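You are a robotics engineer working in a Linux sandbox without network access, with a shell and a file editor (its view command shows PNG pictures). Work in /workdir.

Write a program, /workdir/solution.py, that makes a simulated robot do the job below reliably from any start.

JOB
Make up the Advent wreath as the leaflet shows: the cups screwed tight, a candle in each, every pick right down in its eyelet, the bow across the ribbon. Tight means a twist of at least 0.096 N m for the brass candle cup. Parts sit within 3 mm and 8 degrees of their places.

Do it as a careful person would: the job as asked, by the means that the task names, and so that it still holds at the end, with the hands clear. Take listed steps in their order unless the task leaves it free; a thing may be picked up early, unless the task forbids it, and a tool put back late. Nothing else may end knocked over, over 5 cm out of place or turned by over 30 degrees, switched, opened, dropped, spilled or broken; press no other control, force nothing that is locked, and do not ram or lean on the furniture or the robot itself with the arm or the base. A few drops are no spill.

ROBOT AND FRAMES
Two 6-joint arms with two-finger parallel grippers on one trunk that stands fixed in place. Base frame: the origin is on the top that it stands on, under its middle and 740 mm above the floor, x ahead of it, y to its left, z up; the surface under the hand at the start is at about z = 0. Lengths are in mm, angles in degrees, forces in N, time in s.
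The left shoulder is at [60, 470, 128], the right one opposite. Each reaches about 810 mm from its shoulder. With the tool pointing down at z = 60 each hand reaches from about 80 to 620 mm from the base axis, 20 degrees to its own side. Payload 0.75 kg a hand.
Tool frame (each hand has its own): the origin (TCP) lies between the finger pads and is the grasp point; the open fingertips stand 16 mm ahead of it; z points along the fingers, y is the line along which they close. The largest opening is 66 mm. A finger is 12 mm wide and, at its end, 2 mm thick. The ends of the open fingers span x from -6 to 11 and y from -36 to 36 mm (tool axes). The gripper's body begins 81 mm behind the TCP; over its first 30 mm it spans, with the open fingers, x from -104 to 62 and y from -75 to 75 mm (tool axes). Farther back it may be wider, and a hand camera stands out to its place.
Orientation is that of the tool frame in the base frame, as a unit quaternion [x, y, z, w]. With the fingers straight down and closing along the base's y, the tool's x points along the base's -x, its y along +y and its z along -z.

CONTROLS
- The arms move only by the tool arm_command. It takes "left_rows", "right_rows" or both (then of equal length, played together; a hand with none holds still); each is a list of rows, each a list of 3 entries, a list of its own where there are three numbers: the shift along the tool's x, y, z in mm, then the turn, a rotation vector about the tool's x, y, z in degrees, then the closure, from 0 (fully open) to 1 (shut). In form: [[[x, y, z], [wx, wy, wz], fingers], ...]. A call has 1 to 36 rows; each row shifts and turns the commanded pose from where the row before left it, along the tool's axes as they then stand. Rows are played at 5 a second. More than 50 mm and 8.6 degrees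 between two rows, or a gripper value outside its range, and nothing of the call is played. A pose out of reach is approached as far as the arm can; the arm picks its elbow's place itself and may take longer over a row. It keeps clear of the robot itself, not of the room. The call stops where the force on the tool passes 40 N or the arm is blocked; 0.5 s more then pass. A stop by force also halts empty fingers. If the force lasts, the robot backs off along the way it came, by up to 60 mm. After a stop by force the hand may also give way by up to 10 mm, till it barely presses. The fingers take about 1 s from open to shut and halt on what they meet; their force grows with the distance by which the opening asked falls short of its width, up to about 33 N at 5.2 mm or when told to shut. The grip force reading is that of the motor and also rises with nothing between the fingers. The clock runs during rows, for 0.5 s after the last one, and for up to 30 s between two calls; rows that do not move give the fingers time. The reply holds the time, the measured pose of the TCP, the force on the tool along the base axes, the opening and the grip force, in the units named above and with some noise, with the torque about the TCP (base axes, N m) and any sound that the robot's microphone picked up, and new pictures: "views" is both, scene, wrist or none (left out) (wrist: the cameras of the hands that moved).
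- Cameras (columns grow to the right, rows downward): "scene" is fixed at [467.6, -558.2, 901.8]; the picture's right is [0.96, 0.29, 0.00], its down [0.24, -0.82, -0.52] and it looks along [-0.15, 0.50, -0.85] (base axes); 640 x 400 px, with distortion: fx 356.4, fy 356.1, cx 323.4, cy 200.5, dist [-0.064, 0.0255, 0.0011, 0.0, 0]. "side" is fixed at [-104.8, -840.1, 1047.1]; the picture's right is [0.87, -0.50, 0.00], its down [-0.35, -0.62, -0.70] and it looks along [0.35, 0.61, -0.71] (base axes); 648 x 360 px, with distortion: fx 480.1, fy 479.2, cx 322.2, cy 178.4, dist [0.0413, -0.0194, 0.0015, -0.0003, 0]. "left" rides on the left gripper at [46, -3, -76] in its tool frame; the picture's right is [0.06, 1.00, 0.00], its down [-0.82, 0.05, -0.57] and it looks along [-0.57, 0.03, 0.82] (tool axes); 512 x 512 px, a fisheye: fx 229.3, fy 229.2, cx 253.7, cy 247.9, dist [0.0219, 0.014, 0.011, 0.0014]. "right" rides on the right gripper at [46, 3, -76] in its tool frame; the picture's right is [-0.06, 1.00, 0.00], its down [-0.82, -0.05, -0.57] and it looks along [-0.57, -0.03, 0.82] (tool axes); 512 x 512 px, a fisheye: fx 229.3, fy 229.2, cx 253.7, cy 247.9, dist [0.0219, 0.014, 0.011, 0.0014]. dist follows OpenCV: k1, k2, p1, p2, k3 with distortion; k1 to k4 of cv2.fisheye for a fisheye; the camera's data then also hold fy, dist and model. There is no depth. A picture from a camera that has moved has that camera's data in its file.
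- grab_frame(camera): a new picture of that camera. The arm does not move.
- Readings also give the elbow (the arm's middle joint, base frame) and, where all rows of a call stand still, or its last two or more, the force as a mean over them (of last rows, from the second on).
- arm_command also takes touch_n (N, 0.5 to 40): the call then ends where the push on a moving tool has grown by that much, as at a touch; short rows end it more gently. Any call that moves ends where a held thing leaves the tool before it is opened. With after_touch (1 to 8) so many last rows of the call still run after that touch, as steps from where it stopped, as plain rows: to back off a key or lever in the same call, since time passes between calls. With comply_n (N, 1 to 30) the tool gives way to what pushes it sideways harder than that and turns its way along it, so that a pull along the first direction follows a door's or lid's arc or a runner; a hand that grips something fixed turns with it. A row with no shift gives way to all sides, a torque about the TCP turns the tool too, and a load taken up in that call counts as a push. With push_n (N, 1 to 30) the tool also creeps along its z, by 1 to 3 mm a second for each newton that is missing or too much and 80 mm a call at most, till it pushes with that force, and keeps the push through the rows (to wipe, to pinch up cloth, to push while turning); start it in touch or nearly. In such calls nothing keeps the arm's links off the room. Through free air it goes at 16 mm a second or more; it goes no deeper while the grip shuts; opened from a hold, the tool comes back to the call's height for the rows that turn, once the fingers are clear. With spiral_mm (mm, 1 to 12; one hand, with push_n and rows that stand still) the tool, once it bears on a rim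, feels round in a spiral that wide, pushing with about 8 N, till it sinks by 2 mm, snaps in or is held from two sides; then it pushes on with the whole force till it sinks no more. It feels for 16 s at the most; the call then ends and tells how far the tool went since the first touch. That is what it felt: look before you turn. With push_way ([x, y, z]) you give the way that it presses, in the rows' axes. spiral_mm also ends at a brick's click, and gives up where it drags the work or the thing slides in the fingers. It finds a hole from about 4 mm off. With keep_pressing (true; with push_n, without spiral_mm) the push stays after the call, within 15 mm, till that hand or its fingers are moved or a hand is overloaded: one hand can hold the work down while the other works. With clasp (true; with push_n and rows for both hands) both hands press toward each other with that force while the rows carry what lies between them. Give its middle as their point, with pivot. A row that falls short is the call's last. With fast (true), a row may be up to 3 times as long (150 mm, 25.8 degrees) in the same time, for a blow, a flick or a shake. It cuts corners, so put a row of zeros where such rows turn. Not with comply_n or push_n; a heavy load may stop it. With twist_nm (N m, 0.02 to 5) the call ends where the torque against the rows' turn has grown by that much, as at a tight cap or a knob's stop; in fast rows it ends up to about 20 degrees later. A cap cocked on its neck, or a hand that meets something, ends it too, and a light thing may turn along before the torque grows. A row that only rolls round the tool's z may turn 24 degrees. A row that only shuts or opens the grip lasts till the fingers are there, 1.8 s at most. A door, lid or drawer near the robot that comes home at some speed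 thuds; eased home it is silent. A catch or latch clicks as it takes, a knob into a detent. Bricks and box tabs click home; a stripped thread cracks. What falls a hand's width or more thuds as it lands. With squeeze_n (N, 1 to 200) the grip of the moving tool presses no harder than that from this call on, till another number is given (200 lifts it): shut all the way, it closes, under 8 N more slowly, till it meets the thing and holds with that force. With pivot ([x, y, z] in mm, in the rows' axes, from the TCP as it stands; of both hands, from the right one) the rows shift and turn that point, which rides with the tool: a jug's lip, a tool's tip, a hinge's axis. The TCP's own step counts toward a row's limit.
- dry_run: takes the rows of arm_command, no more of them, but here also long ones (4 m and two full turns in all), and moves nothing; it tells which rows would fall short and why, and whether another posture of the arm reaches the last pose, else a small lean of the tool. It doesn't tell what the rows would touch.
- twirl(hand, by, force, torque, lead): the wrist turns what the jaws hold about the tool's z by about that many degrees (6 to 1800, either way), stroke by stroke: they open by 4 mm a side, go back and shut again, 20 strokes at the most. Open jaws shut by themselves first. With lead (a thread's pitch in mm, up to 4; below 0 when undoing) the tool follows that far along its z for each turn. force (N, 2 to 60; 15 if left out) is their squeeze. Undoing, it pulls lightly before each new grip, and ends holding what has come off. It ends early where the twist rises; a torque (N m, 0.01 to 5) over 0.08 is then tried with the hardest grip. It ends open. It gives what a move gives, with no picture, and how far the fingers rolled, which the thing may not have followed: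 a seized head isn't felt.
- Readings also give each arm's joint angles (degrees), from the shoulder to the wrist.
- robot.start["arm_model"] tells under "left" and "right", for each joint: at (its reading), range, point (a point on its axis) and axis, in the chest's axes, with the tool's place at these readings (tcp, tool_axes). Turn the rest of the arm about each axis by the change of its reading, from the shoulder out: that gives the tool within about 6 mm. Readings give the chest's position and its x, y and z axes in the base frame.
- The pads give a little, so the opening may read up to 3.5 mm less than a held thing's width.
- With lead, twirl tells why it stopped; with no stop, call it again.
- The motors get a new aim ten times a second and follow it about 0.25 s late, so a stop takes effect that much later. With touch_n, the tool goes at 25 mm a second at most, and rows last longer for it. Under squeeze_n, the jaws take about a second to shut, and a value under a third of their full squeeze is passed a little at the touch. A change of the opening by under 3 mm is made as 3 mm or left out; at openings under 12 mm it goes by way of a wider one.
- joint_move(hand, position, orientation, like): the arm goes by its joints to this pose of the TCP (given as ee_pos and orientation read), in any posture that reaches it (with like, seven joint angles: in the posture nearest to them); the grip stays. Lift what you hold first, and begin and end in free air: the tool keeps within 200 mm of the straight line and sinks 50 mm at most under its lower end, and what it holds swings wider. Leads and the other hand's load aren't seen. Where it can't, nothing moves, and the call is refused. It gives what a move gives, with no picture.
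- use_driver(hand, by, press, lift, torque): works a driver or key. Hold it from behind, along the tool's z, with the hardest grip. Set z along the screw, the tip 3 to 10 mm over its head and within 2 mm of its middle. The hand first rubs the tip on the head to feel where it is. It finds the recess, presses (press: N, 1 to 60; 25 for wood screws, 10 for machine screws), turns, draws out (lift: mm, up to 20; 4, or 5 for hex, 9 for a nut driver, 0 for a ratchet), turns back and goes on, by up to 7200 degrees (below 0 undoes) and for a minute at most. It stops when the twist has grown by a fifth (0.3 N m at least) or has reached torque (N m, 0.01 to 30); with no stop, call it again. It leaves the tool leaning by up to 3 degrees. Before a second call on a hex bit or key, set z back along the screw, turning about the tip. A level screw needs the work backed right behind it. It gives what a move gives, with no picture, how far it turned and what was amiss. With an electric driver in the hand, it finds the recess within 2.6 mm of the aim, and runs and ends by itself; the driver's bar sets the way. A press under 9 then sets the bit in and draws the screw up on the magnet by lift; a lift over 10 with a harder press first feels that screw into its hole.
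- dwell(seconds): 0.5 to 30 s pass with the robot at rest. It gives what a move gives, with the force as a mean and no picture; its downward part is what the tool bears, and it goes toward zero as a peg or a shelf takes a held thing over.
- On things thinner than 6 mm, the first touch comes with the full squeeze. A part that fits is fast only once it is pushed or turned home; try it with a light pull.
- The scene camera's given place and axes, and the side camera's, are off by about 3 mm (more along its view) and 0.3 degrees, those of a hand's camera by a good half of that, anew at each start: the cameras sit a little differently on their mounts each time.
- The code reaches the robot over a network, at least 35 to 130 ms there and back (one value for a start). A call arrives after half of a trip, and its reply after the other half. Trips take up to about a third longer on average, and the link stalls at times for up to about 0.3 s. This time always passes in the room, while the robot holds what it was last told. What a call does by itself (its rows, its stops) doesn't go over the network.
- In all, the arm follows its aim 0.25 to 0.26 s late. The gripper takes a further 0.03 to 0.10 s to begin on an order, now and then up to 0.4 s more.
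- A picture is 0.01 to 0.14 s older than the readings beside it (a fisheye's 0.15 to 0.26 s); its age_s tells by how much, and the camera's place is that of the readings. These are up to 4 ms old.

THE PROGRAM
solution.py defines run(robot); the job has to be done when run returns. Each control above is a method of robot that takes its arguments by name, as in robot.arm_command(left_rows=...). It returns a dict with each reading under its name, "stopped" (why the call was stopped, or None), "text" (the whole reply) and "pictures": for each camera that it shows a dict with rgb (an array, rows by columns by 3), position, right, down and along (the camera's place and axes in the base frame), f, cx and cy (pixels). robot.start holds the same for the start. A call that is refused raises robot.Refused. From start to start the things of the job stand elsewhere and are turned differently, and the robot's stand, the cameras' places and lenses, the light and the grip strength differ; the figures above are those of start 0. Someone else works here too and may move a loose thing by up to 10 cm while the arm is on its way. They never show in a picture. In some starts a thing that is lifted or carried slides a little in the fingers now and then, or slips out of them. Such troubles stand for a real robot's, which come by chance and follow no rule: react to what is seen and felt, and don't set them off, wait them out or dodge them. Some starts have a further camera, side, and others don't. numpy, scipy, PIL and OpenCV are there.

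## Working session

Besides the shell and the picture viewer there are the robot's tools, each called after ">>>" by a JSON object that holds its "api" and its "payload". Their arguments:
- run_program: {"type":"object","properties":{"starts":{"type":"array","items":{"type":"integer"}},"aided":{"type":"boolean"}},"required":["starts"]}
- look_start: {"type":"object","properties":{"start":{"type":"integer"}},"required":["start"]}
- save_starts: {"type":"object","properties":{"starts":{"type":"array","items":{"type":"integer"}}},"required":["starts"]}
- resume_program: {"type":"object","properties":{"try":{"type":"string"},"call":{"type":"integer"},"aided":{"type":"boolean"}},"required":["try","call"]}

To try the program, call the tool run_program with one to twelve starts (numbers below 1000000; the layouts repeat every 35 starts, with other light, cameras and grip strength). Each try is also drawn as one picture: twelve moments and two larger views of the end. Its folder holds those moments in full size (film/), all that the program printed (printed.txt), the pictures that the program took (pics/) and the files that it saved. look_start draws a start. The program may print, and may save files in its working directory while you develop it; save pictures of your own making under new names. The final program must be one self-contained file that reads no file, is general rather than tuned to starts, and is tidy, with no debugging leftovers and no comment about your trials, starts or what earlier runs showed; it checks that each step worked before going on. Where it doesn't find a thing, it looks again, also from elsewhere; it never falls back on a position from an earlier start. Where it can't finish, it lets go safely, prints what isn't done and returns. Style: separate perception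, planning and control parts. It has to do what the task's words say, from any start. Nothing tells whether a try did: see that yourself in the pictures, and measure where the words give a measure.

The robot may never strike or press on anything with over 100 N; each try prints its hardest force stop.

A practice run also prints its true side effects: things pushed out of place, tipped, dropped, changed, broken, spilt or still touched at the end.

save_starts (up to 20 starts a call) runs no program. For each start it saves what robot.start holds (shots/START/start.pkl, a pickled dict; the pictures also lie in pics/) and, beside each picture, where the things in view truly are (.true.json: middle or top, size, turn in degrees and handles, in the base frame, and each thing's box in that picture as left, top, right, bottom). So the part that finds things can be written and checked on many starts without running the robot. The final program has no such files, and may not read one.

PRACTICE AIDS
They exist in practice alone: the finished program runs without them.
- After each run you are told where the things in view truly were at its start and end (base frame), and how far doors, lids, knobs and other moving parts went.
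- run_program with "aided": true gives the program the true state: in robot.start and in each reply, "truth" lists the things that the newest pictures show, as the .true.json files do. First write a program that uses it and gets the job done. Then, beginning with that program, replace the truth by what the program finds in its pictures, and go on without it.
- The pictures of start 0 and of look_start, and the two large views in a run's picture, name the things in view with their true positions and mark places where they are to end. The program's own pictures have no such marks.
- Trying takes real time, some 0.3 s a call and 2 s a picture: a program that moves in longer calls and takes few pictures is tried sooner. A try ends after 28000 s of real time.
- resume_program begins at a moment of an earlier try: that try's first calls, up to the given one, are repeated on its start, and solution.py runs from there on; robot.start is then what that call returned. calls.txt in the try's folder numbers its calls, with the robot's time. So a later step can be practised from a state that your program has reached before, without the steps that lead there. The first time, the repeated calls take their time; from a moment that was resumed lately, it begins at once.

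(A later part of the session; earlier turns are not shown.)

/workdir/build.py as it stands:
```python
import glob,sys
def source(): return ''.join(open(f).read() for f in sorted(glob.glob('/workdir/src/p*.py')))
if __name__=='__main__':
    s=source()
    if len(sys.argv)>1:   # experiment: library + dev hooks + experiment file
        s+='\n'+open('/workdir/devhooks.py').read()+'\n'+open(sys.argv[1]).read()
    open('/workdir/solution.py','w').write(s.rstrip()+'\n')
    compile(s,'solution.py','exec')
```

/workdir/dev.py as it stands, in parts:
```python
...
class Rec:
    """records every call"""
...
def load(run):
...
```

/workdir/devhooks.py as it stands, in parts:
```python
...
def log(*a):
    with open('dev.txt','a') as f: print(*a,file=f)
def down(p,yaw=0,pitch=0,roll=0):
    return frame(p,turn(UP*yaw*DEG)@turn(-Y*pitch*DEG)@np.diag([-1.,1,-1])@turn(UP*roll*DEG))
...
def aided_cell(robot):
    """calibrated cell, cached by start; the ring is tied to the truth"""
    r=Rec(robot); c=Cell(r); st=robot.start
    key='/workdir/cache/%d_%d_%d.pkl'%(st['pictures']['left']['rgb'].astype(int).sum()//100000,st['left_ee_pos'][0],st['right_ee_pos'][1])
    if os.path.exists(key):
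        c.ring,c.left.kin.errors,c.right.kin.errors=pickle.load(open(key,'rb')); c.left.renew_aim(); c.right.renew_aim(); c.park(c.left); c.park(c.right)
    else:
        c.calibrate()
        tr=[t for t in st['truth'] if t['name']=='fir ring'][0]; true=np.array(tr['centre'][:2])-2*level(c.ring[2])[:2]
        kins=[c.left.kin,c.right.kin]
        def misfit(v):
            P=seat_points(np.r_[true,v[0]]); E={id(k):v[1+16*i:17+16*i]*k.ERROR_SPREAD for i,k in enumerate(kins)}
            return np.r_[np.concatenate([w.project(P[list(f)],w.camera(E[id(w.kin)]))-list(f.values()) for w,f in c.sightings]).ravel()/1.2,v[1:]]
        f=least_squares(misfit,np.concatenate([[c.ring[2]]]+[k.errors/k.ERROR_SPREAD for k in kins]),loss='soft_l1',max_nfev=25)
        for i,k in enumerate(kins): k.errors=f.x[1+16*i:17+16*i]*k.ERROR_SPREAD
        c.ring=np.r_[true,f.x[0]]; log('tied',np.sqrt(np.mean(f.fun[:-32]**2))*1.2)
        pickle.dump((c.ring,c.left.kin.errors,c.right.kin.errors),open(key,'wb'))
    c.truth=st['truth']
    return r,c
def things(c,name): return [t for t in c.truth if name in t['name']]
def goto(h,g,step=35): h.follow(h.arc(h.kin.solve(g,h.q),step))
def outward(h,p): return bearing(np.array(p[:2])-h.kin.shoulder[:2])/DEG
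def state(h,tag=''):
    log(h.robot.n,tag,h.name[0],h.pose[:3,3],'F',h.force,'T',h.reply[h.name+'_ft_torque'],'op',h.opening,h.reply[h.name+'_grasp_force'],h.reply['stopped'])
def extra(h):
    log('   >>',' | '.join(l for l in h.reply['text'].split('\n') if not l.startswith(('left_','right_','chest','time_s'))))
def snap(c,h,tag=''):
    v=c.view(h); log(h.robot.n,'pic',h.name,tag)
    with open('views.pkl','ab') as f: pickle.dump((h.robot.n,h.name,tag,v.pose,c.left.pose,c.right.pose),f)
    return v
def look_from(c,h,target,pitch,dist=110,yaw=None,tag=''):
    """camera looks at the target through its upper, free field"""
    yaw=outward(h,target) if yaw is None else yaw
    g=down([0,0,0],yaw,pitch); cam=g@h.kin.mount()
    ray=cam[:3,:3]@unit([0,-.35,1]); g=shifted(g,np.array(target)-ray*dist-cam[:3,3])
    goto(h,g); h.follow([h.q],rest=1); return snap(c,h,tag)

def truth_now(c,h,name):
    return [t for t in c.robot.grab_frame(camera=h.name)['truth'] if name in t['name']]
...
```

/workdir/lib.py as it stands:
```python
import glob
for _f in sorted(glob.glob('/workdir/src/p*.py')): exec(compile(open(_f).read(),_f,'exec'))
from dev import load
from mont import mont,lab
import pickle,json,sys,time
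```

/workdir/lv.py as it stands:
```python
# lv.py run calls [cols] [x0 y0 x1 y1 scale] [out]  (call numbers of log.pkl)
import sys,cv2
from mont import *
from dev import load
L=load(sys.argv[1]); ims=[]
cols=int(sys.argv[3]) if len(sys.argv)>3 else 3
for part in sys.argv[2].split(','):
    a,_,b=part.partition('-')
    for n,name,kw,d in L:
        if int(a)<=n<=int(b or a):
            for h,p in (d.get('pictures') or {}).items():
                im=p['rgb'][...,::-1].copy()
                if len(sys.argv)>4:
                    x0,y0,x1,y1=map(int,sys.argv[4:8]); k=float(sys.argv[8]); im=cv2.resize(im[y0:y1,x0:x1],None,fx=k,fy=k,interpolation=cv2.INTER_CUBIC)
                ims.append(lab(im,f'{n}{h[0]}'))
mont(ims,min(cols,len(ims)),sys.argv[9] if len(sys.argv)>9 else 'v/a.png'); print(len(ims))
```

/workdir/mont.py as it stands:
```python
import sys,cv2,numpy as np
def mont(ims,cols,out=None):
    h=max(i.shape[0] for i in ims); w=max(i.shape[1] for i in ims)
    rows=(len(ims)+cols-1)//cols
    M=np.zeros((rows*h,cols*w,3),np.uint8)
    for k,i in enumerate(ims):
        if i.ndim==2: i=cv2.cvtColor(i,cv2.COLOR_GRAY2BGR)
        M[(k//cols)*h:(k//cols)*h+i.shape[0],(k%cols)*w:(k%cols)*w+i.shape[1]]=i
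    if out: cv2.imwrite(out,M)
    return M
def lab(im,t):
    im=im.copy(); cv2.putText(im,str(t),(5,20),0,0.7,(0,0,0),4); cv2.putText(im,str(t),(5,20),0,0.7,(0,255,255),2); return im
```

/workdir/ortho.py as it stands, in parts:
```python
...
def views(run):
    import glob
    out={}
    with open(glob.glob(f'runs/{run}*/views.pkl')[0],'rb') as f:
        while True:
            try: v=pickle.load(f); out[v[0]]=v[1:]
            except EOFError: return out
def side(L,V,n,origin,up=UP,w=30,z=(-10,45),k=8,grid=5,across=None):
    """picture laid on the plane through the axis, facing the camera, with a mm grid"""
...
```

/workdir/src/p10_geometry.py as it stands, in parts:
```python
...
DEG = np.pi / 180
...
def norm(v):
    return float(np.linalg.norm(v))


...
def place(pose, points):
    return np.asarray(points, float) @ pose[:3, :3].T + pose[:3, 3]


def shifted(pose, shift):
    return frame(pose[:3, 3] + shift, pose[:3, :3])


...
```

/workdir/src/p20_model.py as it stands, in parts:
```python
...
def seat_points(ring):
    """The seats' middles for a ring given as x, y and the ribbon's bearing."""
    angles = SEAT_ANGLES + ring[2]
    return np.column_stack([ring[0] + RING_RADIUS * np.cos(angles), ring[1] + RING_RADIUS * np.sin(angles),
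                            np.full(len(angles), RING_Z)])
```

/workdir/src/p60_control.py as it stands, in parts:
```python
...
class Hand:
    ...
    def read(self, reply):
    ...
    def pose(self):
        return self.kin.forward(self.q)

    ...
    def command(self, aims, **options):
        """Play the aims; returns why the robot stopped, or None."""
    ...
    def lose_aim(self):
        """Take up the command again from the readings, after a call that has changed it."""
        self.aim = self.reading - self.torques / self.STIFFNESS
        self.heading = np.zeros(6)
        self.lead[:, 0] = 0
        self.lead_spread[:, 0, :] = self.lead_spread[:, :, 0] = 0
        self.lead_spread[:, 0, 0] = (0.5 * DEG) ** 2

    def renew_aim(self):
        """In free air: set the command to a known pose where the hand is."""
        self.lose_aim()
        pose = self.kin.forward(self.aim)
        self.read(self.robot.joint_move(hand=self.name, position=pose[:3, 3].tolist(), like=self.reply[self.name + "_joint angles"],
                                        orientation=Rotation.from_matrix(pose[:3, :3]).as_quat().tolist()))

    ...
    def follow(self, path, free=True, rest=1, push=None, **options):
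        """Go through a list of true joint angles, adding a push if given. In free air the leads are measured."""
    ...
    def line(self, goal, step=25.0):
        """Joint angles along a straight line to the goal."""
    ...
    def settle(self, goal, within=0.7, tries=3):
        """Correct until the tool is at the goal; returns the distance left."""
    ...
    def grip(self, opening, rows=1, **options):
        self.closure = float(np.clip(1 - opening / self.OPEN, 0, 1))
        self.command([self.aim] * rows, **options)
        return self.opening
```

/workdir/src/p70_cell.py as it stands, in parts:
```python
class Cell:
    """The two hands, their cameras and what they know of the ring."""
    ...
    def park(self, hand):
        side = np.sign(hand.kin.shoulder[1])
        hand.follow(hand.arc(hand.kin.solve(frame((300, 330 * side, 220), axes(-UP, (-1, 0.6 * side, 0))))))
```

View /workdir/v/a.png

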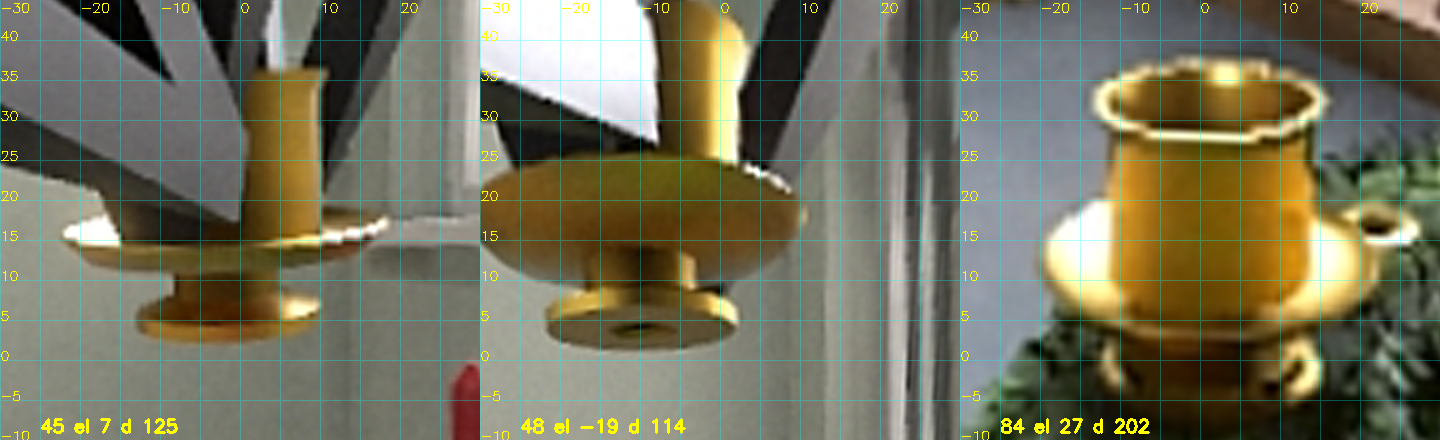

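```bash
cd /workdir; rm cache/*; python - <<'E'
s=open('devhooks.py').read()
a=s.index("        tr=[t for t in st['truth']"); b=s.index("        pickle.dump((c.ring,c.left")
s=s[:a]+s[b:]
s=s.replace("    c.truth=st['truth']\n","    c.truth=st['truth']; c.off=np.r_[c.ring[:2]-things(c,'fir ring')[0]['centre'][:2],0]; log('off',c.off)\n")
s+='''
def tr(c,h,name,p=None):
    T=truth_now(c,h,name)
    if p is not None and T: T=[min(T,key=lambda t:norm(np.array(t['centre'])[:2]+c.off[:2]-p[:2]))]
    log('   true',name,[(np.array(t['centre'])+c.off,t['yaw'],t['tilt'],t['foot_top_z']) for t in T])
    return np.array(T[0]['centre'])+c.off if T else None
'''
open('devhooks.py','w').write(s)
E
cat > e4.py <<'E'
def run(robot):
    r,c=aided_cell(robot); L,R=c.left,c.right
    S=seat_points(c.ring); far=np.linalg.norm((S-R.kin.shoulder)[:,:2],axis=1); order=[k for k in np.argsort(far) if k>4]
    for name,k,above in (('red b',order[0],-7),('pine',order[1],-14),('bow',4,6)):
        t=min(things(c,name),key=lambda t:t['centre'][0]); p=np.array(t['centre'],float)+c.off; top=t['foot_top_z'][1]
        yaw=outward(R,p)
        if name=='bow': yaw=yaw+(t['yaw']-yaw+90)%180-90
        g=down([*p[:2],150],yaw); goto(R,g); p=tr(c,R,name,p)
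        g=down([*p[:2],top+30],yaw); R.follow(R.line(g,10)); R.settle(g); snap(c,R,'over')
        g=down([*p[:2],top+above],yaw); R.follow(R.line(g,5)); state(R,'at'); snap(c,R,'at')
        R.grip(0,8,squeeze_n=15); state(R,'gripped'); snap(c,R,'gripped'); length=R.pose[2,3]-t['foot_top_z'][0]
        R.follow(R.line(shifted(g,[0,0,90]),15)); snap(c,R,'lifted'); tr(c,R,name,p)
        show=np.r_[280,-30,190]
        goto(R,down(show,outward(R,show),0,30)); state(R,'show')
        look_from(c,L,show-[0,0,20],70,110,tag='side')
        if name=='bow': goto(R,down(show,outward(R,show),0,-60)); snap(c,L)
        s=S[k]; yaw=outward(R,s); log('seat',s,'len',length)
        if name=='bow': yaw=yaw+(c.ring[2]/DEG+90-yaw+90)%180-90
        goto(R,down([*s[:2],190],yaw)); g=down([*s[:2],45+length+20],yaw); R.follow(R.line(g,10)); R.settle(g); state(R); snap(c,R,'over seat'); tr(c,R,name,s)
        look_from(c,L,s+[0,0,10],50,200,tag='over seat')
        for z in (6,2,-2,-6,-10,-14,-18,-22,-26,-30,-34):
            R.follow(R.line(down([*s[:2],45+length+z],yaw),2),free=z>3); state(R,z)
            if z in (2,-10): snap(c,L); tr(c,R,name,s)
            if R.force[2]>16: break
        snap(c,L); snap(c,R); tr(c,R,name,s)
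        R.follow(R.line(R.pose),free=False)
        R.grip(50,5); R.follow(R.line(shifted(R.pose,[0,0,80]),10)); snap(c,L); tr(c,R,name,s); c.park(L)
    c.park(R)
    # cup
    t=min([t for t in things(c,'cup') if t['tilt']==0 and t['centre'][2]==28],key=lambda t:t['centre'][1]); p=np.array(t['centre'],float)+c.off; yaw=outward(L,p)
    g=down([*p[:2],110],yaw); goto(L,g); p=tr(c,L,'cup',p)
    g=down([*p[:2],70],yaw); L.follow(L.line(g,10)); L.settle(g)
    g=down([*p[:2],12+37],yaw); L.follow(L.line(g,5)); state(L,'at cup'); L.grip(0,6); state(L,'gripped'); snap(c,L)
    L.follow(L.line(shifted(g,[0,0,90]),15))
    s=S[:4][np.argmin(np.linalg.norm(S[:4]-L.kin.shoulder,axis=1))]; yaw=outward(L,s); log('seat',s)
    g=down([*s[:2],45+37+25],yaw,0,-150); goto(L,shifted(g,[0,0,30])); L.follow(L.line(g,8)); L.settle(g); state(L); tr(c,L,'cup',s)
    for z in (12,8,5,2,0,-2):
        L.follow(L.line(down([*s[:2],45+37+z],yaw,0,-150),3),free=z>9); state(L,z)
    tr(c,L,'cup',s)
    for k in range(5):
        for m in range(5):
            L.read(r.arm_command(left_rows=[[[0,0,.2/3],[0,0,20],1]]*3+[[[0,0,0],[0,0,0],1]]*2)); state(L,'roll %.0f'%(L.reading[5]/DEG))
            if k>1: extra(L)
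        tr(c,L,'cup',s); tr(c,L,'fir ring')
        L.read(r.arm_command(left_rows=[[[0,0,0],[0,0,0],.35]]*2+[[[0,0,0],[0,0,-20],.35]]*15+[[[0,0,0],[0,0,0],1]]*5)); state(L,'back')
    L.lose_aim(); L.grip(60,4); L.follow(L.line(shifted(L.pose,[0,0,80]),10)); snap(c,L)
    # candle
    t=min(things(c,'advent'),key=lambda t:t['centre'][1]); p=np.array(t['centre'],float)+c.off; yaw=0
    goto(L,down([*p[:2],190],yaw)); g=down([*p[:2],140],yaw); L.follow(L.line(g,10)); L.settle(g); snap(c,L)
    g=down([*p[:2],92],yaw); L.follow(L.line(g,6)); state(L,'at candle'); snap(c,L); L.grip(0,8,squeeze_n=20); state(L,'gripped'); snap(c,L)
    L.follow(L.line(shifted(g,[0,0,100]),10)); snap(c,L); tr(c,L,'advent',p)
    s=tr(c,L,'cup',s); yaw=outward(L,s)
    goto(L,down([*s[:2],200],yaw)); look_from(c,R,np.r_[s[:2],130],60,170,tag='candle')
    g=down([*s[:2],77+80+15],yaw); L.follow(L.line(g,8)); L.settle(g); state(L); snap(c,L); tr(c,L,'advent',s)
    for z in (4,0,-4,-8,-12,-16,-20,-24,-28,-32):
        L.follow(L.line(down([*s[:2],77+80+z],yaw),2),free=z>3); state(L,z)
        if L.force[2]>16: break
    snap(c,R); tr(c,L,'advent',s); L.follow(L.line(L.pose),free=False)
    L.grip(50,5); L.follow(L.line(shifted(L.pose,[0,0,60]),10)); snap(c,R); tr(c,L,'advent',s)
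E
python build.py e4.py
```

```text
(no output)
```

>>> {"api": "run_program", "payload": {"starts": [1], "aided": true}}

```text
start 1: the program ran to its end; ended at 445 s after 292 calls; force stops 0; side effects: aw pick5 on the floor; picture: runs/011_start1/film.png
truly, at the start (base frame, mm): fir ring middle [359.0, -42.0, 32.0], turned 1.0 degrees; advent candle middle [455.0, 168.0, 63.0], turned -90.0 degrees; advent candle middle [454.0, 228.0, 63.0], turned -90.0 degrees; advent candle middle [454.0, 288.0, 63.0], turned -90.0 degrees; advent candle middle [453.0, 348.0, 63.0], turned -90.0 degrees; red bauble pick middle [437.0, -202.0, 40.0], turned -90.0 degrees; pine cone pick middle [438.0, -282.0, 45.0], turned -90.0 degrees; gold bauble pick middle [473.0, -365.0, 38.0], turned -100.0 degrees; gold bauble pick middle [347.0, -203.0, 40.0], turned -90.0 degrees; red bauble pick middle [348.0, -283.0, 40.0], turned -90.0 degrees; pine cone pick middle [349.0, -363.0, 45.0], turned -90.0 degrees; stiff bow pick middle [206.0, -284.0, 30.0], turned 68.0 degrees; brass candle cup middle [344.0, 205.0, 28.0], turned 148.0 degrees; brass candle cup middle [379.0, 327.0, 28.0], turned 170.0 degrees; brass candle cup middle [194.0, 210.0, 28.0], turned 54.0 degrees; brass candle cup middle [217.0, 317.0, 28.0], turned 124.0 degrees
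truly, at the end (base frame, mm): fir ring middle [358.0, -40.0, 32.0], turned -1.0 degrees; advent candle middle [32.0, 161.0, 11.0], turned -18.0 degrees; advent candle middle [454.0, 228.0, 63.0], turned -90.0 degrees; advent candle middle [454.0, 288.0, 63.0], turned -90.0 degrees; advent candle middle [453.0, 348.0, 63.0], turned -90.0 degrees; red bauble pick middle [437.0, -202.0, 40.0], turned -90.0 degrees; pine cone pick middle [438.0, -282.0, 45.0], turned -90.0 degrees; gold bauble pick middle [473.0, -365.0, 38.0], turned -100.0 degrees; gold bauble pick middle [347.0, -203.0, 40.0], turned -90.0 degrees; red bauble pick middle [376.0, -26.0, 23.0], turned -84.0 degrees; pine cone pick middle [-367.0, 108.0, -721.0], turned 173.0 degrees; stiff bow pick middle [360.0, -73.0, 30.0], turned 10.0 degrees; brass candle cup middle [292.0, 26.0, 61.0], turned 94.0 degrees; brass candle cup middle [379.0, 327.0, 28.0], turned 170.0 degrees; brass candle cup middle [194.0, 210.0, 28.0], turned 54.0 degrees; brass candle cup middle [216.0, 317.0, 28.0], turned 124.0 degrees
```

```bash
cd /workdir; tail -n +13 runs/011_start1/dev.txt | sed 's/array//g; s/ None$//; s/  */ /g' | grep -v '>> $' | cut -c1-200
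```

```text
misfit 0.4494172013715942 [368.89 -47.17 4.73] [-1.19 -0.34 -0.11 3.9 -2.21 1.56 0.03 -0.07 0.04 -0.16 -0.64 1.7 -1.85] [-2.02 -1.13 0.63 3.53 -1.12 -1.64 0.04 0.02 0.12 -0.16 -0.16 0.35 -1.27]
off [ 9.89 -5.17 0. ]
 true red b [(([ 357.89, -288.17, 40. ]), -90.0, 0, [14.0, 65.0])]
36 pic right over
37 at r [ 357.76 -287.08 57.76] F [0.3 0.6 1.4] T [-0.02, 0.04, 0.0] op 66.0 0.1
38 pic right at
39 gripped r [ 356. -287.12 56.42] F [ 0.96 -0.12 0.64] T [-0.02, -0.11, -0.01] op 28.4 13.0
40 pic right gripped
42 pic right lifted
 true red b [(([ 360.89, -290.17, 133. ]), -90.0, 7, [105.0, 161.0])]
44 show r [275.17 -30.81 189.77] F [-2.1 -5.2 -2. ] T [0.05, -0.01, 0.07] op 28.4 13.3
47 pic left side
seat [277.45 -72.93 45. ] len 42.42131886809423
52 r [277.21 -72.51 108.62] F [-1.2 -6. 0.3] T [0.39, -0.07, -0.07] op 28.4 13.2
53 pic right over seat
 true red b [(([275.89, -77.17, 93. ]), -60.0, 7, [65.0, 120.0])]
57 pic left over seat
58 6 r [274.47 -71.52 92.9 ] F [0.8 1.5 0.9] T [-0.03, 0.02, -0.01] op 28.4 13.0
59 2 r [276.03 -72.89 90.21] F [1.1 4.3 0.2] T [-0.01, 0.0, -0.01] op 28.4 12.5
60 pic left 
 true red b [(([274.89, -77.17, 74. ]), -60.0, 7, [47.0, 102.0])]
62 -2 r [276.31 -73.35 85.05] F [1.3 0.8 2.2] T [-0.03, 0.02, 0.05] op 28.4 13.8
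63 -6 r [277.33 -71.51 84.8 ] F [0.9 0.5 7.5] T [-0.03, 0.07, 0.03] op 28.4 12.2
64 -10 r [278.92 -70.37 83.36] F [1.6 1.4 9.9] T [-0.05, 0.06, 0.04] op 27.7 15.1
65 pic left 
 true red b [(([276.89, -75.17, 69. ]), -61.0, 10, [41.0, 98.0])]
67 -14 r [278.81 -71.77 79.78] F [1.4 1. 9. ] T [0.14, 0.02, 0.0] op 26.1 14.9
68 -18 r [279.16 -71.27 79.61] F [ 1.5 -0.6 13.6] T [-0.02, 0.04, -0.01] op 26.1 14.6
69 -22 r [283.98 -71.11 76.42] F [ 4. 0.6 12.5] T [-0.04, 0.04, -0.04] op 25.4 13.2
70 -26 r [285.95 -70.87 74.61] F [ 4.4 0.6 13. ] T [0.03, 0.03, 0.03] op 25.1 14.9
71 -30 r [288.92 -71.61 72.17] F [ 6.2 0.6 14.6] T [0.0, 0.11, -0.03] op 25.1 15.4
72 -34 r [289.56 -71.17 71.24] F [ 5.4 -0.2 19. ] T [0.04, 0.19, -0.07] op 25.1 15.8
73 pic left 
74 pic right 
 true red b [(([284.89, -75.17, 67. ]), -65.0, 28, [35.0, 99.0])]
79 pic left 
 true red b [(([385.89, -31.17, 23. ]), -84.0, 70, [-5.0, 52.0])]
 true pine [(([ 357.89, -368.17, 45. ]), -90.0, 0, [14.0, 75.0])]
88 pic right over
89 at r [ 357.95 -368.34 60.82] F [ 0.9 -0.6 2.1] T [0.0, 0.04, 0.02] op 50.2 0.0
90 pic right at
91 gripped r [ 356.02 -366.82 58.57] F [0.23 1.9 0.79] T [0.06, -0.03, 0.0] op 28.1 12.0
92 pic right gripped
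94 pic right lifted
 true pine [(([ 361.89, -371.17, 137. ]), -85.0, 5, [105.0, 169.0])]
96 show r [278.22 -31.74 190.58] F [-1.7 -3.8 -2.3] T [0.05, -0.02, 0.03] op 28.1 12.4
99 pic left side
seat [276.82 -23.76 45. ] len 44.57244128962154
104 r [281.13 -23.26 128.71] F [ -2.3 -20.4 30.7] T [0.55, 0.6, 0.44] op 27.7 16.3
105 pic right over seat
 true pine [(([278.89, -29.17, 116. ]), -40.0, 6, [83.0, 148.0])]
109 pic left over seat
110 6 r [250.4 -10.89 61.98] F [-1.5 2.2 1.3] T [-0.02, 0.13, -0.02] op 28.1 16.1
111 2 r [280.78 -22.79 89.81] F [-0.4 -0.3 -2.2] T [0.04, -0.01, -0.01] op 28.1 16.1
112 pic left 
 true pine [(([277.89, -29.17, 77. ]), -40.0, 5, [46.0, 109.0])]
114 -2 r [281.34 -23.93 87.14] F [1.9 4.6 1.2] T [0.0, -0.01, 0.05] op 28.1 16.2
115 -6 r [280.12 -22.76 86.71] F [-0.1 1.7 9.1] T [-0.09, 0.1, 0.02] op 27.7 15.0
116 -10 r [280.24 -21.65 85.44] F [ 0.2 2.3 10.4] T [-0.06, 0.08, 0.02] op 27.4 14.6
117 pic left 
 true pine [(([277.89, -29.17, 75. ]), -41.0, 1, [44.0, 106.0])]
119 -14 r [280.08 -21.67 82. ] F [ 0.9 1.6 10.3] T [-0.06, 0.04, 0.02] op 27.4 15.0
120 -18 r [279.38 -22.71 72.13] F [-0.1 -0.5 7. ] T [0.08, 0.01, 0.0] op 24.1 13.5
121 -22 r [279.87 -21.26 70.93] F [ 0.1 2.2 10.3] T [-0.04, 0.1, -0.01] op 24.1 14.0
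122 -26 r [280.15 -21.95 66.89] F [0.6 0.4 9.1] T [-0.07, 0.03, 0.03] op 23.1 14.7
123 -30 r [280.7 -21.76 64.64] F [0.5 1.6 8.5] T [0.01, 0.03, -0.01] op 22.4 13.5
124 -34 r [281.39 -21.64 61.55] F [3. 2.9 9.7] T [-0.1, -0.06, 0.02] op 21.8 15.5
125 pic left 
126 pic right 
 true pine [(([279.89, -27.17, 75. ]), -42.0, 8, [42.0, 107.0])]
131 pic left 
 true pine [(([92.89, 85.83, 18. ]), -170.0, 113, [-12.0, 48.0])]
 true bow [(([ 215.89, -289.17, 30. ]), 68.0, 0, [12.0, 48.0])]
140 pic right over
141 at r [ 215.43 -287.57 54.54] F [-0.1 0.2 1.4] T [-0.07, 0.03, -0.02] op 49.8 0.1
142 pic right at
143 gripped r [ 214.19 -288.26 52.86] F [0.04 0.85 0.62] T [0.01, -0.05, -0.03] op 14.2 13.0
144 pic right gripped
146 pic right lifted
 true bow [(([ 222.89, -292.17, 121. ]), 68.0, 2, [102.0, 140.0])]
148 show r [277.05 -30.64 199.23] F [-1.9 -5. -2.2] T [0.05, -0.03, 0.04] op 14.2 12.6
151 pic left side
153 pic left 
seat [ 370.11 -142.16 45. ] len 40.86497243255582
158 r [ 370.14 -142.85 104.74] F [2.1 2.4 0. ] T [0.0, -0.03, 0.06] op 14.2 12.9
159 pic right over seat
 true bow [(([ 373.89, -145.17, 81. ]), 0.0, 2, [62.0, 100.0])]
163 pic left over seat
164 6 r [ 370.7 -142. 93.09] F [ 0.7 -0.4 1.4] T [-0.01, 0.05, 0.03] op 14.2 12.4
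165 2 r [ 368.38 -141.62 88.42] F [0.5 0.5 0.6] T [-0.03, 0.05, -0.05] op 14.2 12.3
166 pic left 
 true bow [(([ 372.89, -143.17, 65. ]), 0.0, 2, [46.0, 84.0])]
168 -2 r [ 368.82 -141.26 85.43] F [-0.8 0.4 3.9] T [-0.02, 0.1, -0.03] op 14.2 12.9
169 -6 r [ 369.47 -140.5 85.35] F [-1. -1. 12.1] T [-0.09, 0.1, 0.03] op 14.2 12.4
170 -10 r [ 369.92 -140.31 85.21] F [-1.4 -2. 13. ] T [-0.14, 0.07, -0.02] op 14.2 13.2
171 pic left 
 true bow [(([ 373.89, -142.17, 62. ]), 1.0, 1, [44.0, 80.0])]
173 -14 r [ 371.55 -138.86 82.59] F [-0.7 -2.1 13.5] T [-0.07, 0.04, -0.02] op 14.2 12.5
174 -18 r [ 371.98 -139.02 80.18] F [-0.9 -1.8 14.7] T [-0.07, 0.02, -0.03] op 14.5 12.9
175 -22 r [ 372.25 -138.54 76. ] F [-0.4 -1.7 15.5] T [-0.03, 0.06, -0.03] op 14.5 13.2
176 -26 r [ 372.61 -138.19 72. ] F [ 0.5 0.2 12.8] T [-0.03, 0.09, -0.02] op 14.2 12.7
177 -30 r [ 373.04 -138.23 62.34] F [ 1.8 1.4 11.5] T [-0.02, 0.01, 0.03] op 10.9 15.6
178 -34 r [ 373.26 -137.95 62.25] F [ 0.1 -0.2 13. ] T [0.01, -0.04, 0.0] op 10.9 15.6
179 pic left 
180 pic right 
 true bow [(([ 375.89, -140.17, 62. ]), 1.0, 6, [41.0, 83.0])]
185 pic left 
 true bow [(([363.89, -75.17, 33. ]), 16.0, 153, [11.0, 55.0])]
 true cup [(([353.89, 199.83, 28. ]), 148.0, 0, [12.0, 44.0])]
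195 at cup l [353.68 197.67 50.06] F [ 0.5 -0.6 2.3] T [0.0, 0.03, 0.04] op 66.0 0.1
196 gripped l [353.14 197.87 49.13] F [0.35 0.04 2.9 ] T [0.01, 0.05, 0.02] op 27.1 33.3
197 pic left 
seat [300.86 19.14 45. ]
203 l [300.54 19. 107.44] F [ 1.7 -5.5 -0.5] T [0.0, -0.01, 0.01] op 27.1 33.2
 true cup [(([299.89, 14.83, 87. ]), -82.0, 2, [71.0, 104.0])]
205 12 l [299.65 18.49 95.22] F [ 0.5 -1.1 0.8] T [0.05, 0.07, 0.01] op 27.1 32.3
206 8 l [300.49 18.58 88.97] F [ 0.1 1.8 -0.5] T [-0.03, 0.0, -0.03] op 27.1 33.6
207 5 l [300.58 18.11 87.76] F [ 2.4 -3.3 0.9] T [0.02, 0.03, -0.02] op 27.1 32.8
208 2 l [300.77 16.7 88.28] F [-0.2 -1.5 8.9] T [0.03, 0.07, 0.03] op 27.1 33.1
209 0 l [300.62 16.98 87.55] F [-0.5 -0.6 9.6] T [-0.06, -0.02, 0.05] op 27.1 33.4
210 -2 l [300.77 16.79 87.64] F [-1.6 -0.1 11.6] T [0.05, 0.0, 0.02] op 27.1 33.0
 true cup [(([300.89, 13.83, 68. ]), -82.0, 0, [51.0, 84.0])]
212 roll 88 l [305.5 18.27 87.77] F [ 1.24 -1.41 9.06] T [-0.1, -0.03, 0.02] op 27.1 33.4
213 roll 29 l [306.79 17.63 87.42] F [ 1.59 -2.87 9.4 ] T [-0.11, 0.03, 0.04] op 27.1 32.8
214 roll -32 l [305.17 17.52 85.48] F [ 2.45 -3.59 9.81] T [-0.02, -0.01, 0.05] op 27.1 32.7
215 roll -91 l [307.62 17.31 85.34] F [ 2.84 -4.15 5.63] T [-0.16, -0.05, 0.05] op 27.1 32.6
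216 roll -151 l [304.49 19.02 82.11] F [ 1.76 -2.96 7.23] T [0.02, 0.04, 0.06] op 27.1 32.8
 true cup [(([305.89, 16.83, 63. ]), -19.0, 0, [47.0, 79.0])]
 true fir ring [(([372.89, -48.17, 32. ]), 0.0, 0, [12.0, 52.0])]
219 back l [304.85 21.7 76.42] F [ 1.82 -2.04 3.3 ] T [0.01, 0.06, 0.01] op 27.1 31.5
220 roll 88 l [305.17 21.76 76.28] F [ 1.35 -0.82 2.21] T [-0.1, -0.06, 0.06] op 27.1 32.1
221 roll 29 l [304.25 20.84 76.1 ] F [ 1.07 -2.4 3.51] T [0.14, 0.1, 0.06] op 27.1 31.5
222 roll -31 l [301.43 20.01 76.24] F [-0.84 -0.69 1.47] T [-0.01, 0.1, 0.03] op 27.1 32.0
223 roll -92 l [300.17 20.98 75.95] F [-1.89 2.12 2.82] T [0.11, 0.14, 0.1] op 27.1 31.8
224 roll -151 l [301.07 21.86 75.87] F [-1.18 1.31 5.61] T [0.15, 0.03, 0.05] op 27.1 31.4
 true cup [(([303.89, 18.83, 62. ]), -156.0, 0, [46.0, 78.0])]
 true fir ring [(([370.89, -46.17, 32. ]), 0.0, 0, [12.0, 52.0])]
227 back l [303.79 22.82 73.6 ] F [0.7 0.93 1.63] T [0.05, -0.07, -0.03] op 39.6 33.3
228 roll 89 l [304.31 22.63 73.61] F [ 0.23 0.54 -0.05] T [-0.03, -0.01, 0.04] op 39.6 32.4
 >> left joints allow a turn about the tool's z of: [260.0, -80.0]
229 roll 29 l [304.13 22.23 73.61] F [-0.22 0.62 0.2 ] T [-0.06, -0.13, 0.04] op 39.6 33.4
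 >> left joints allow a turn about the tool's z of: [200.0, -140.0]
230 roll -32 l [302.2 21.62 73.3 ] F [-0.2 0.21 2.34] T [0.06, -0.02, 0.01] op 39.6 33.3
 >> left joints allow a turn about the tool's z of: [140.0, -200.0]
231 roll -91 l [301.79 22.01 73.16] F [-1.86 1.75 4.1 ] T [0.13, 0.06, 0.08] op 39.6 32.9
 >> left joints allow a turn about the tool's z of: [80.0, -260.0]
232 roll -151 l [302.17 22.62 73. ] F [-1.08 2.54 1.43] T [0.15, 0.03, 0.07] op 39.6 33.1
 >> left joints allow a turn about the tool's z of: [20.0, -320.0]
 true cup [(([303.89, 19.83, 62. ]), 116.0, 0, [46.0, 78.0])]
 true fir ring [(([369.89, -46.17, 32. ]), -1.0, 0, [12.0, 52.0])]
235 back l [302.64 22.64 70.88] F [-0.28 0.89 1.11] T [0.03, 0.03, 0.0] op 40.3 32.9
236 roll 88 l [302.67 22.67 70.66] F [0.5 0.32 0.24] T [0.31, 0.13, 0.06] op 40.3 33.3
 >> left joints allow a turn about the tool's z of: [260.0, -80.0]
237 roll 29 l [302.52 23.36 70.32] F [-1.72 1.92 0.13] T [0.09, -0.08, 0.02] op 40.3 32.5
 >> left joints allow a turn about the tool's z of: [200.0, -140.0]
238 roll -32 l [302.64 22.56 70.32] F [-1.15 0.85 -0.27] T [0.06, -0.08, 0.03] op 40.3 33.0
 >> left joints allow a turn about the tool's z of: [140.0, -200.0]
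239 roll -92 l [302.07 22.39 70.35] F [-0.75 1.3 -0.06] T [0.1, -0.01, 0.04] op 40.3 32.6
 >> left joints allow a turn about the tool's z of: [80.0, -260.0]
240 roll -151 l [302.01 22.86 70.2 ] F [-1.1 1.17 0.17] T [0.28, -0.13, 0.09] op 40.3 32.7
 >> left joints allow a turn about the tool's z of: [20.0, -320.0]
 true cup [(([301.89, 20.83, 62. ]), -100.0, 0, [46.0, 78.0])]
 true fir ring [(([367.89, -45.17, 32. ]), -1.0, 0, [12.0, 52.0])]
243 back l [301.92 22.54 69.83] F [-0.75 1.57 0.23] T [0.0, 0.01, 0.0] op 40.3 32.7
244 roll 88 l [302.29 22.26 69.69] F [-0.14 -0.13 0.21] T [0.18, 0.02, 0.06] op 40.3 32.9
 >> left joints allow a turn about the tool's z of: [260.0, -80.0]
245 roll 29 l [302.25 22.11 69.64] F [-0.5 0.39 0.43] T [0.06, 0.02, 0.05] op 40.3 33.1
 >> left joints allow a turn about the tool's z of: [200.0, -140.0]
246 roll -31 l [302.22 22.05 69.43] F [-0.53 0.46 0.4 ] T [0.01, -0.13, 0.04] op 40.3 33.1
 >> left joints allow a turn about the tool's z of: [140.0, -200.0]
247 roll -91 l [302.07 22.2 69.33] F [-0.01 -0.26 3.03] T [0.14, 0.03, 0.05] op 40.3 32.8
 >> left joints allow a turn about the tool's z of: [80.0, -260.0]
248 roll -151 l [301.89 22.61 69.01] F [-1.19 1.63 -0.01] T [0.29, -0.13, 0.05] op 39.9 33.0
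 >> left joints allow a turn about the tool's z of: [20.0, -320.0]
 true cup [(([301.89, 20.83, 61. ]), 17.0, 0, [45.0, 77.0])]
 true fir ring [(([367.89, -45.17, 32. ]), -1.0, 0, [12.0, 52.0])]
251 back l [301.88 22.03 68.43] F [-0.35 0.5 1.42] T [0.04, 0.01, -0.03] op 39.9 32.8
254 pic left 
260 pic left 
261 at candle l [463.28 162.98 91.59] F [0.7 0.3 1.5] T [0.0, 0.03, 0.0] op 59.7 0.1
262 pic left 
263 gripped l [461.9 163.44 88.8 ] F [-1.42 0.84 0.36] T [0.0, -0.04, 0.04] op 20.8 18.3
264 pic left 
266 pic left 
 true advent [(([466.89, 160.83, 167. ]), -89.0, 0, [116.0, 217.0])]
 true cup [(([301.89, 21.83, 61. ]), 94.0, 0, [45.0, 77.0])]
272 pic right candle
276 l [302.08 20.59 175.32] F [ 2.3 -3.3 0.3] T [0.05, 0.01, 0.0] op 20.8 18.5
277 pic left 
 true advent [(([303.89, 15.83, 150. ]), -151.0, 2, [99.0, 201.0])]
279 4 l [300.52 20.43 163.04] F [ 0.3 -0.2 0.3] T [0.02, -0.02, 0.0] op 20.8 18.2
280 0 l [300.87 21.74 156.89] F [ 1.1 -0.6 0.7] T [0.06, 0.0, 0.04] op 20.8 18.6
281 -4 l [300.98 21.71 153.28] F [-1.2 1.3 1.4] T [-0.06, 0.02, -0.03] op 20.8 17.5
282 -8 l [301.41 21.7 153.06] F [ 1.9 -2.9 2.7] T [0.05, 0.11, -0.01] op 20.8 18.2
283 -12 l [301.22 21.93 152.99] F [ 2. -2.8 4.2] T [0.11, 0.05, 0.0] op 20.8 18.6
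284 -16 l [301.51 20.39 152.92] F [ 0.2 0. 14.9] T [0.04, 0.09, 0.01] op 20.8 18.4
285 -20 l [302.24 19.39 152.96] F [ 1.5 -0.4 17. ] T [0.0, 0.05, 0.0] op 20.8 17.8
286 pic right 
 true advent [(([302.89, 15.83, 128. ]), -151.0, 1, [77.0, 178.0])]
291 pic right 
 true advent [(([463.89, 222.83, 63. ]), -90.0, 0, [12.0, 113.0])]
```

```bash
cd /workdir; cat > t8.py <<'E'
from ortho import *
L=load('011'); V=views('011'); ims=[]
for n in (47,99,151,153):
    T=V[n][4]; ims.append(side(L,V,n,place(T,(-2,0,0)),-T[:3,2],w=40,z=(-55,25),k=6))
mont(ims,4,'v/b.png')
E
python t8.py; python lv.py 011 36,40,53,60,73,88,92,105,112,125,140,144,159,166,179,197,260,264,277,286 5 131 81 381 331 1.5
```

```text
20
```

View /workdir/v/a.png

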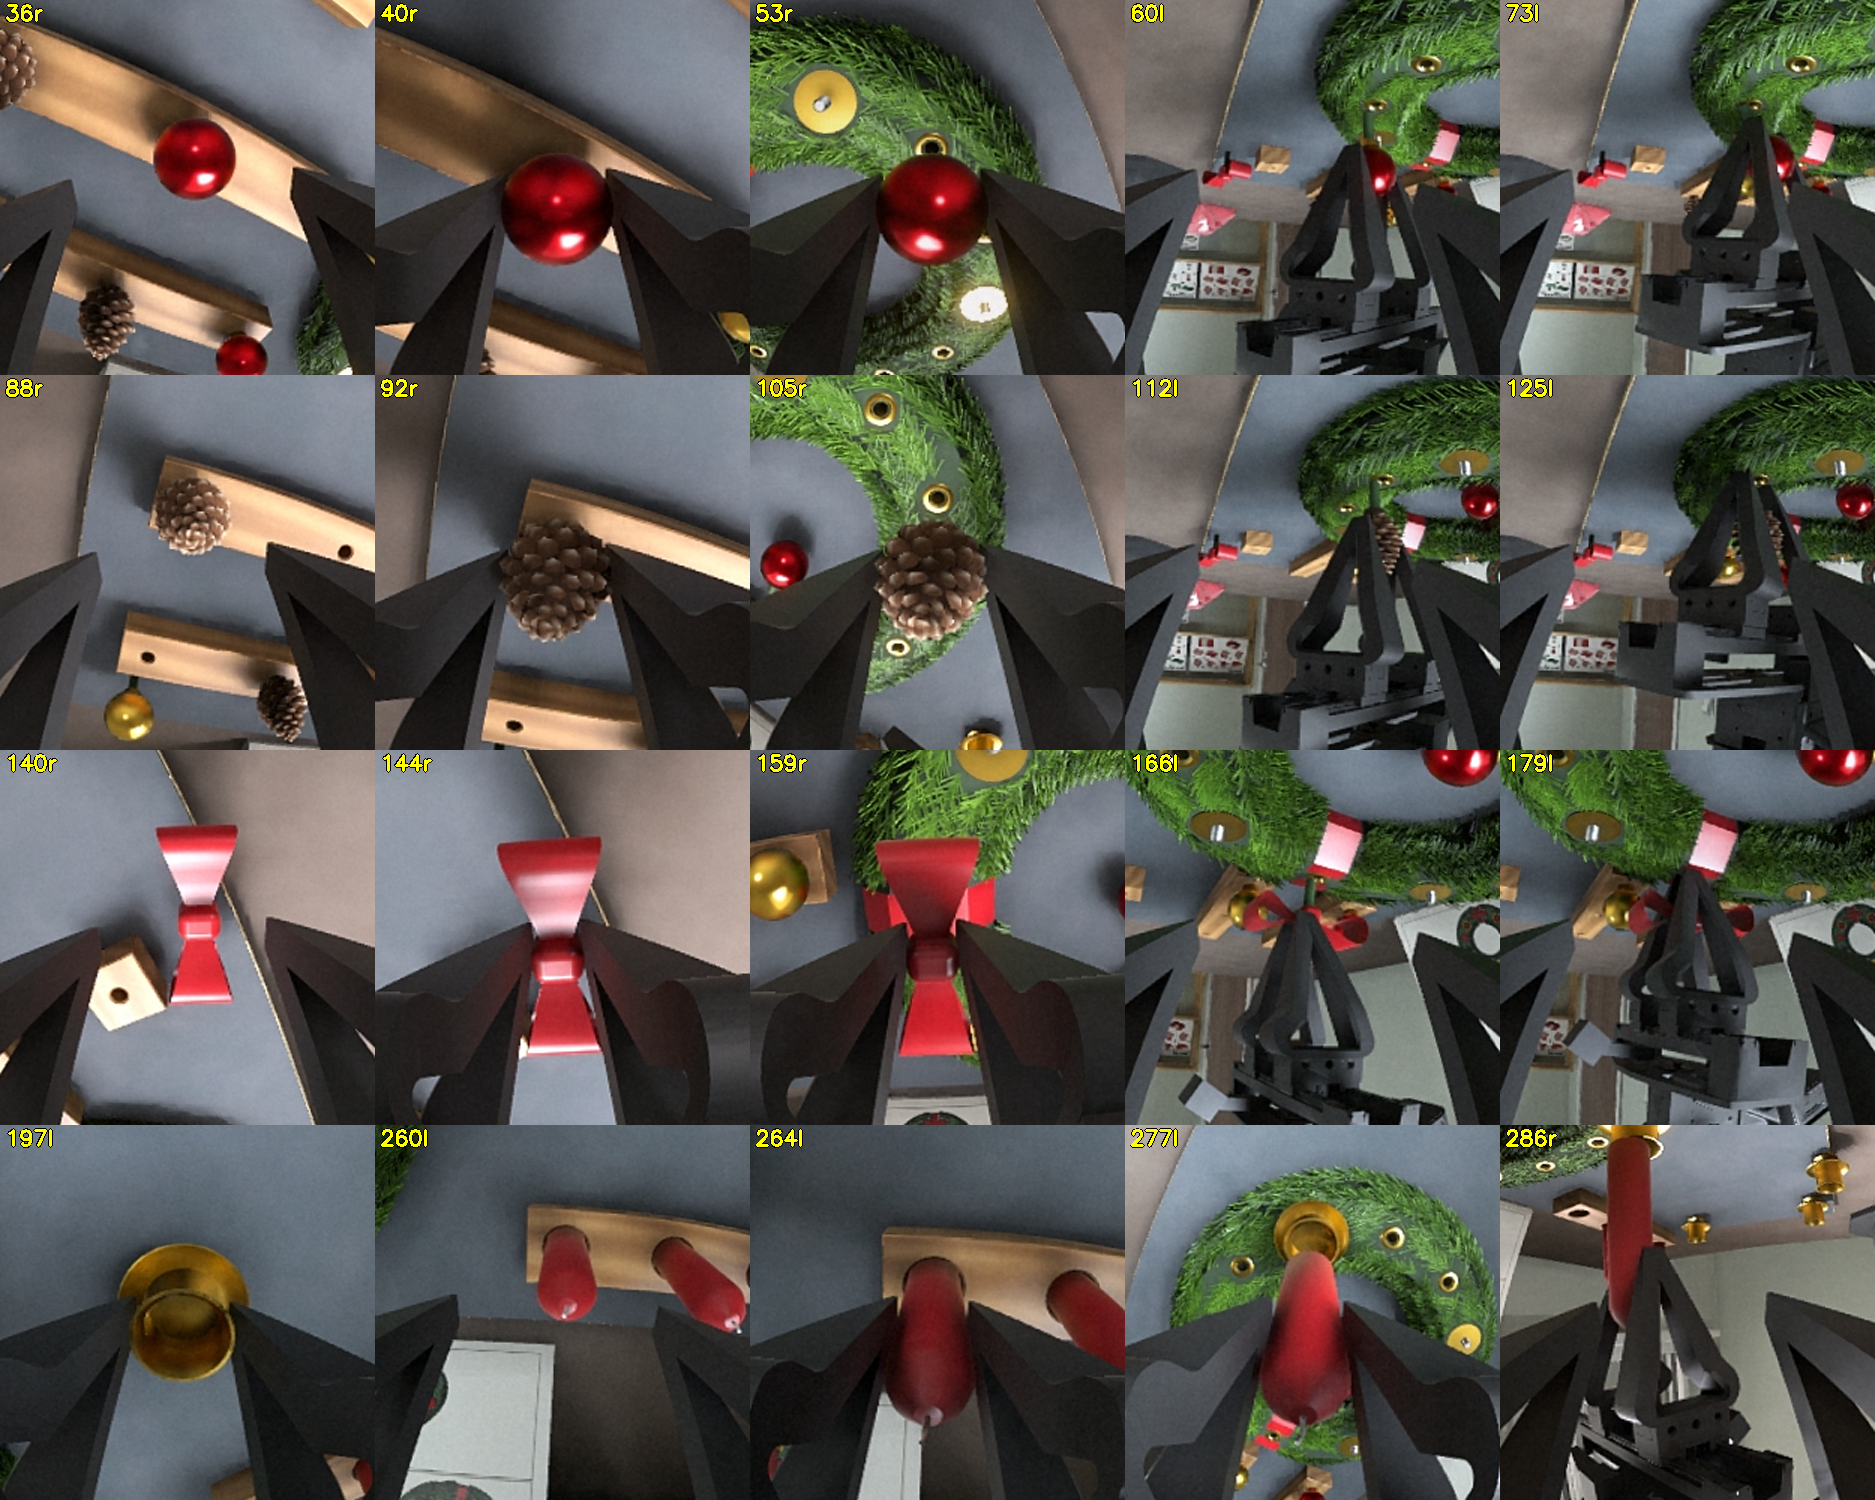

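View /workdir/v/b.png

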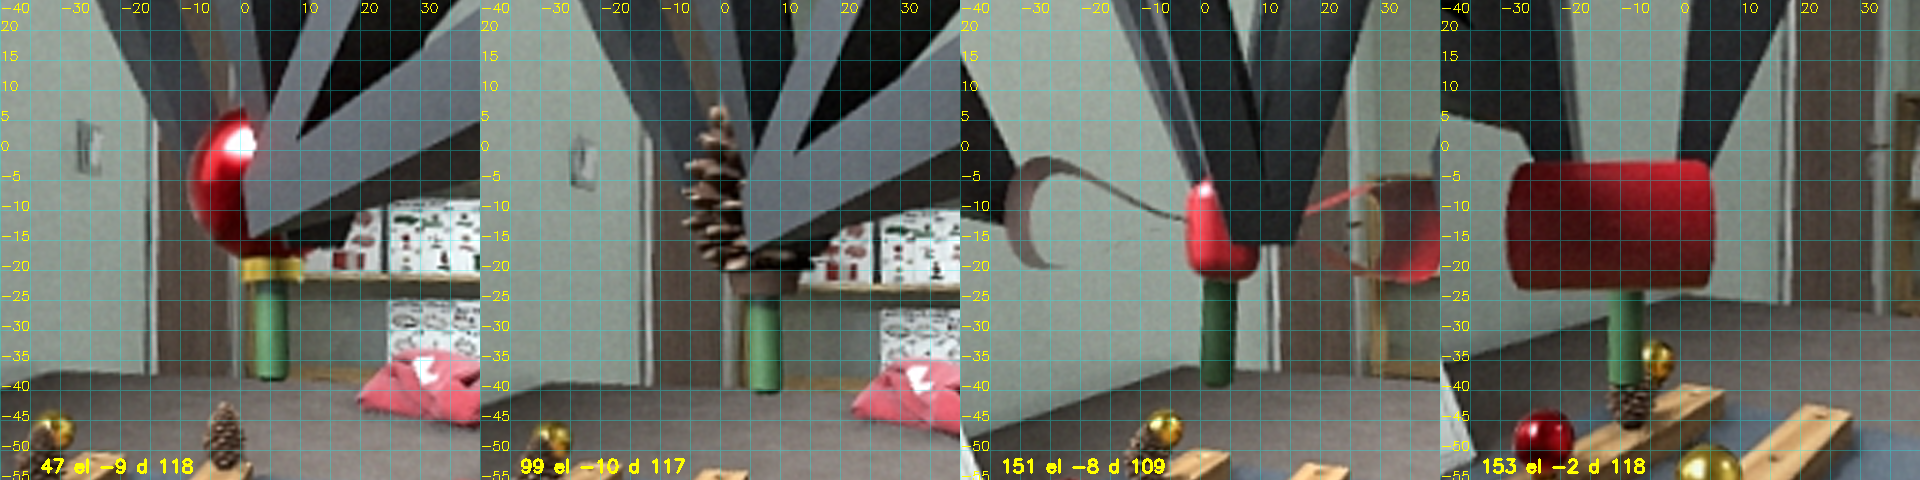

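```bash
cd /workdir; cat >> devhooks.py <<'E'
def resumed_cell(robot,run):
    import glob
    st=pickle.load(open(glob.glob(f'/workdir/runs/{run}*/log.pkl')[0],'rb'))[3]
    for p in st['pictures'].values(): p['rgb']=cv2.imdecode(p['rgb'],1)
    now=robot.start; r=Rec(robot); r.start=st; c=Cell(r)
    key='/workdir/cache/%d_%d_%d.pkl'%(st['pictures']['left']['rgb'].astype(int).sum()//100000,st['left_ee_pos'][0],st['right_ee_pos'][1])
    c.ring,c.left.kin.errors,c.right.kin.errors=pickle.load(open(key,'rb'))
    for h in (c.left,c.right): h.read(now); h.lose_aim()
    c.truth=st['truth']; c.off=np.r_[c.ring[:2]-things(c,'fir ring')[0]['centre'][:2],0]
    return r,c
E
cat > e5.py <<'E'
def run(robot):
    r,c=resumed_cell(robot,'011'); L,R=c.left,c.right
    L.grip(62,4); L.follow(L.line(shifted(L.pose,[0,0,40]),8)); L.renew_aim()
    s=np.array([302.5,22.,45]); yaw=outward(L,s)
    g=down([*s[:2],45+38+25],yaw,0,-150); L.follow(L.line(g,8)); 
    for k in range(3): L.command([L.aim]); state(L,'wait')
    L.settle(g); state(L)
    L.follow(L.line(shifted(g,[0,0,-25]),4)); state(L,'down')
    for k in range(3): L.command([L.aim]); state(L,'wait')
    L.grip(45,4); state(L,'45'); L.grip(35,4); state(L,'35'); L.grip(0,4,squeeze_n=200); state(L,'shut')
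    for k in range(3):
        for m in range(15):
            L.read(r.arm_command(left_rows=[[[0,0,0],[0,0,10],1]]*2+[[[0,0,0],[0,0,0],1]]*2))
            T=r.grab_frame(camera='scene')['truth'] if m%2==0 else []
            log(r.n,'roll %.1f'%(L.reading[5]/DEG),L.pose[:3,3],L.reply['left_ft_torque'][2],L.opening,[(t['name'][:3],t['centre'],t['yaw']) for t in T if t['name'][:3] in('fir','bra') and t['centre'][2]>30],[l for l in L.reply['text'].split('\n') if not l.startswith(('left','right','chest','time_s'))])
        L.read(r.arm_command(left_rows=[[[0,0,0],[0,0,0],.35]]*3+[[[0,0,0],[0,0,-20],.35]]*15+[[[0,0,0],[0,0,0],1]]*5)); state(L,'back')
    L.lose_aim(); L.grip(60,4); L.follow(L.line(shifted(L.pose,[0,0,80]),10))
E
python build.py e5.py; sed -n '250,253p' runs/011_start1/calls.txt | cut -c1-200
```

```text
250 380.7 s grab_frame
251 386.4 s arm_command
252 388.2 s arm_command
253 390.9 s arm_command
```

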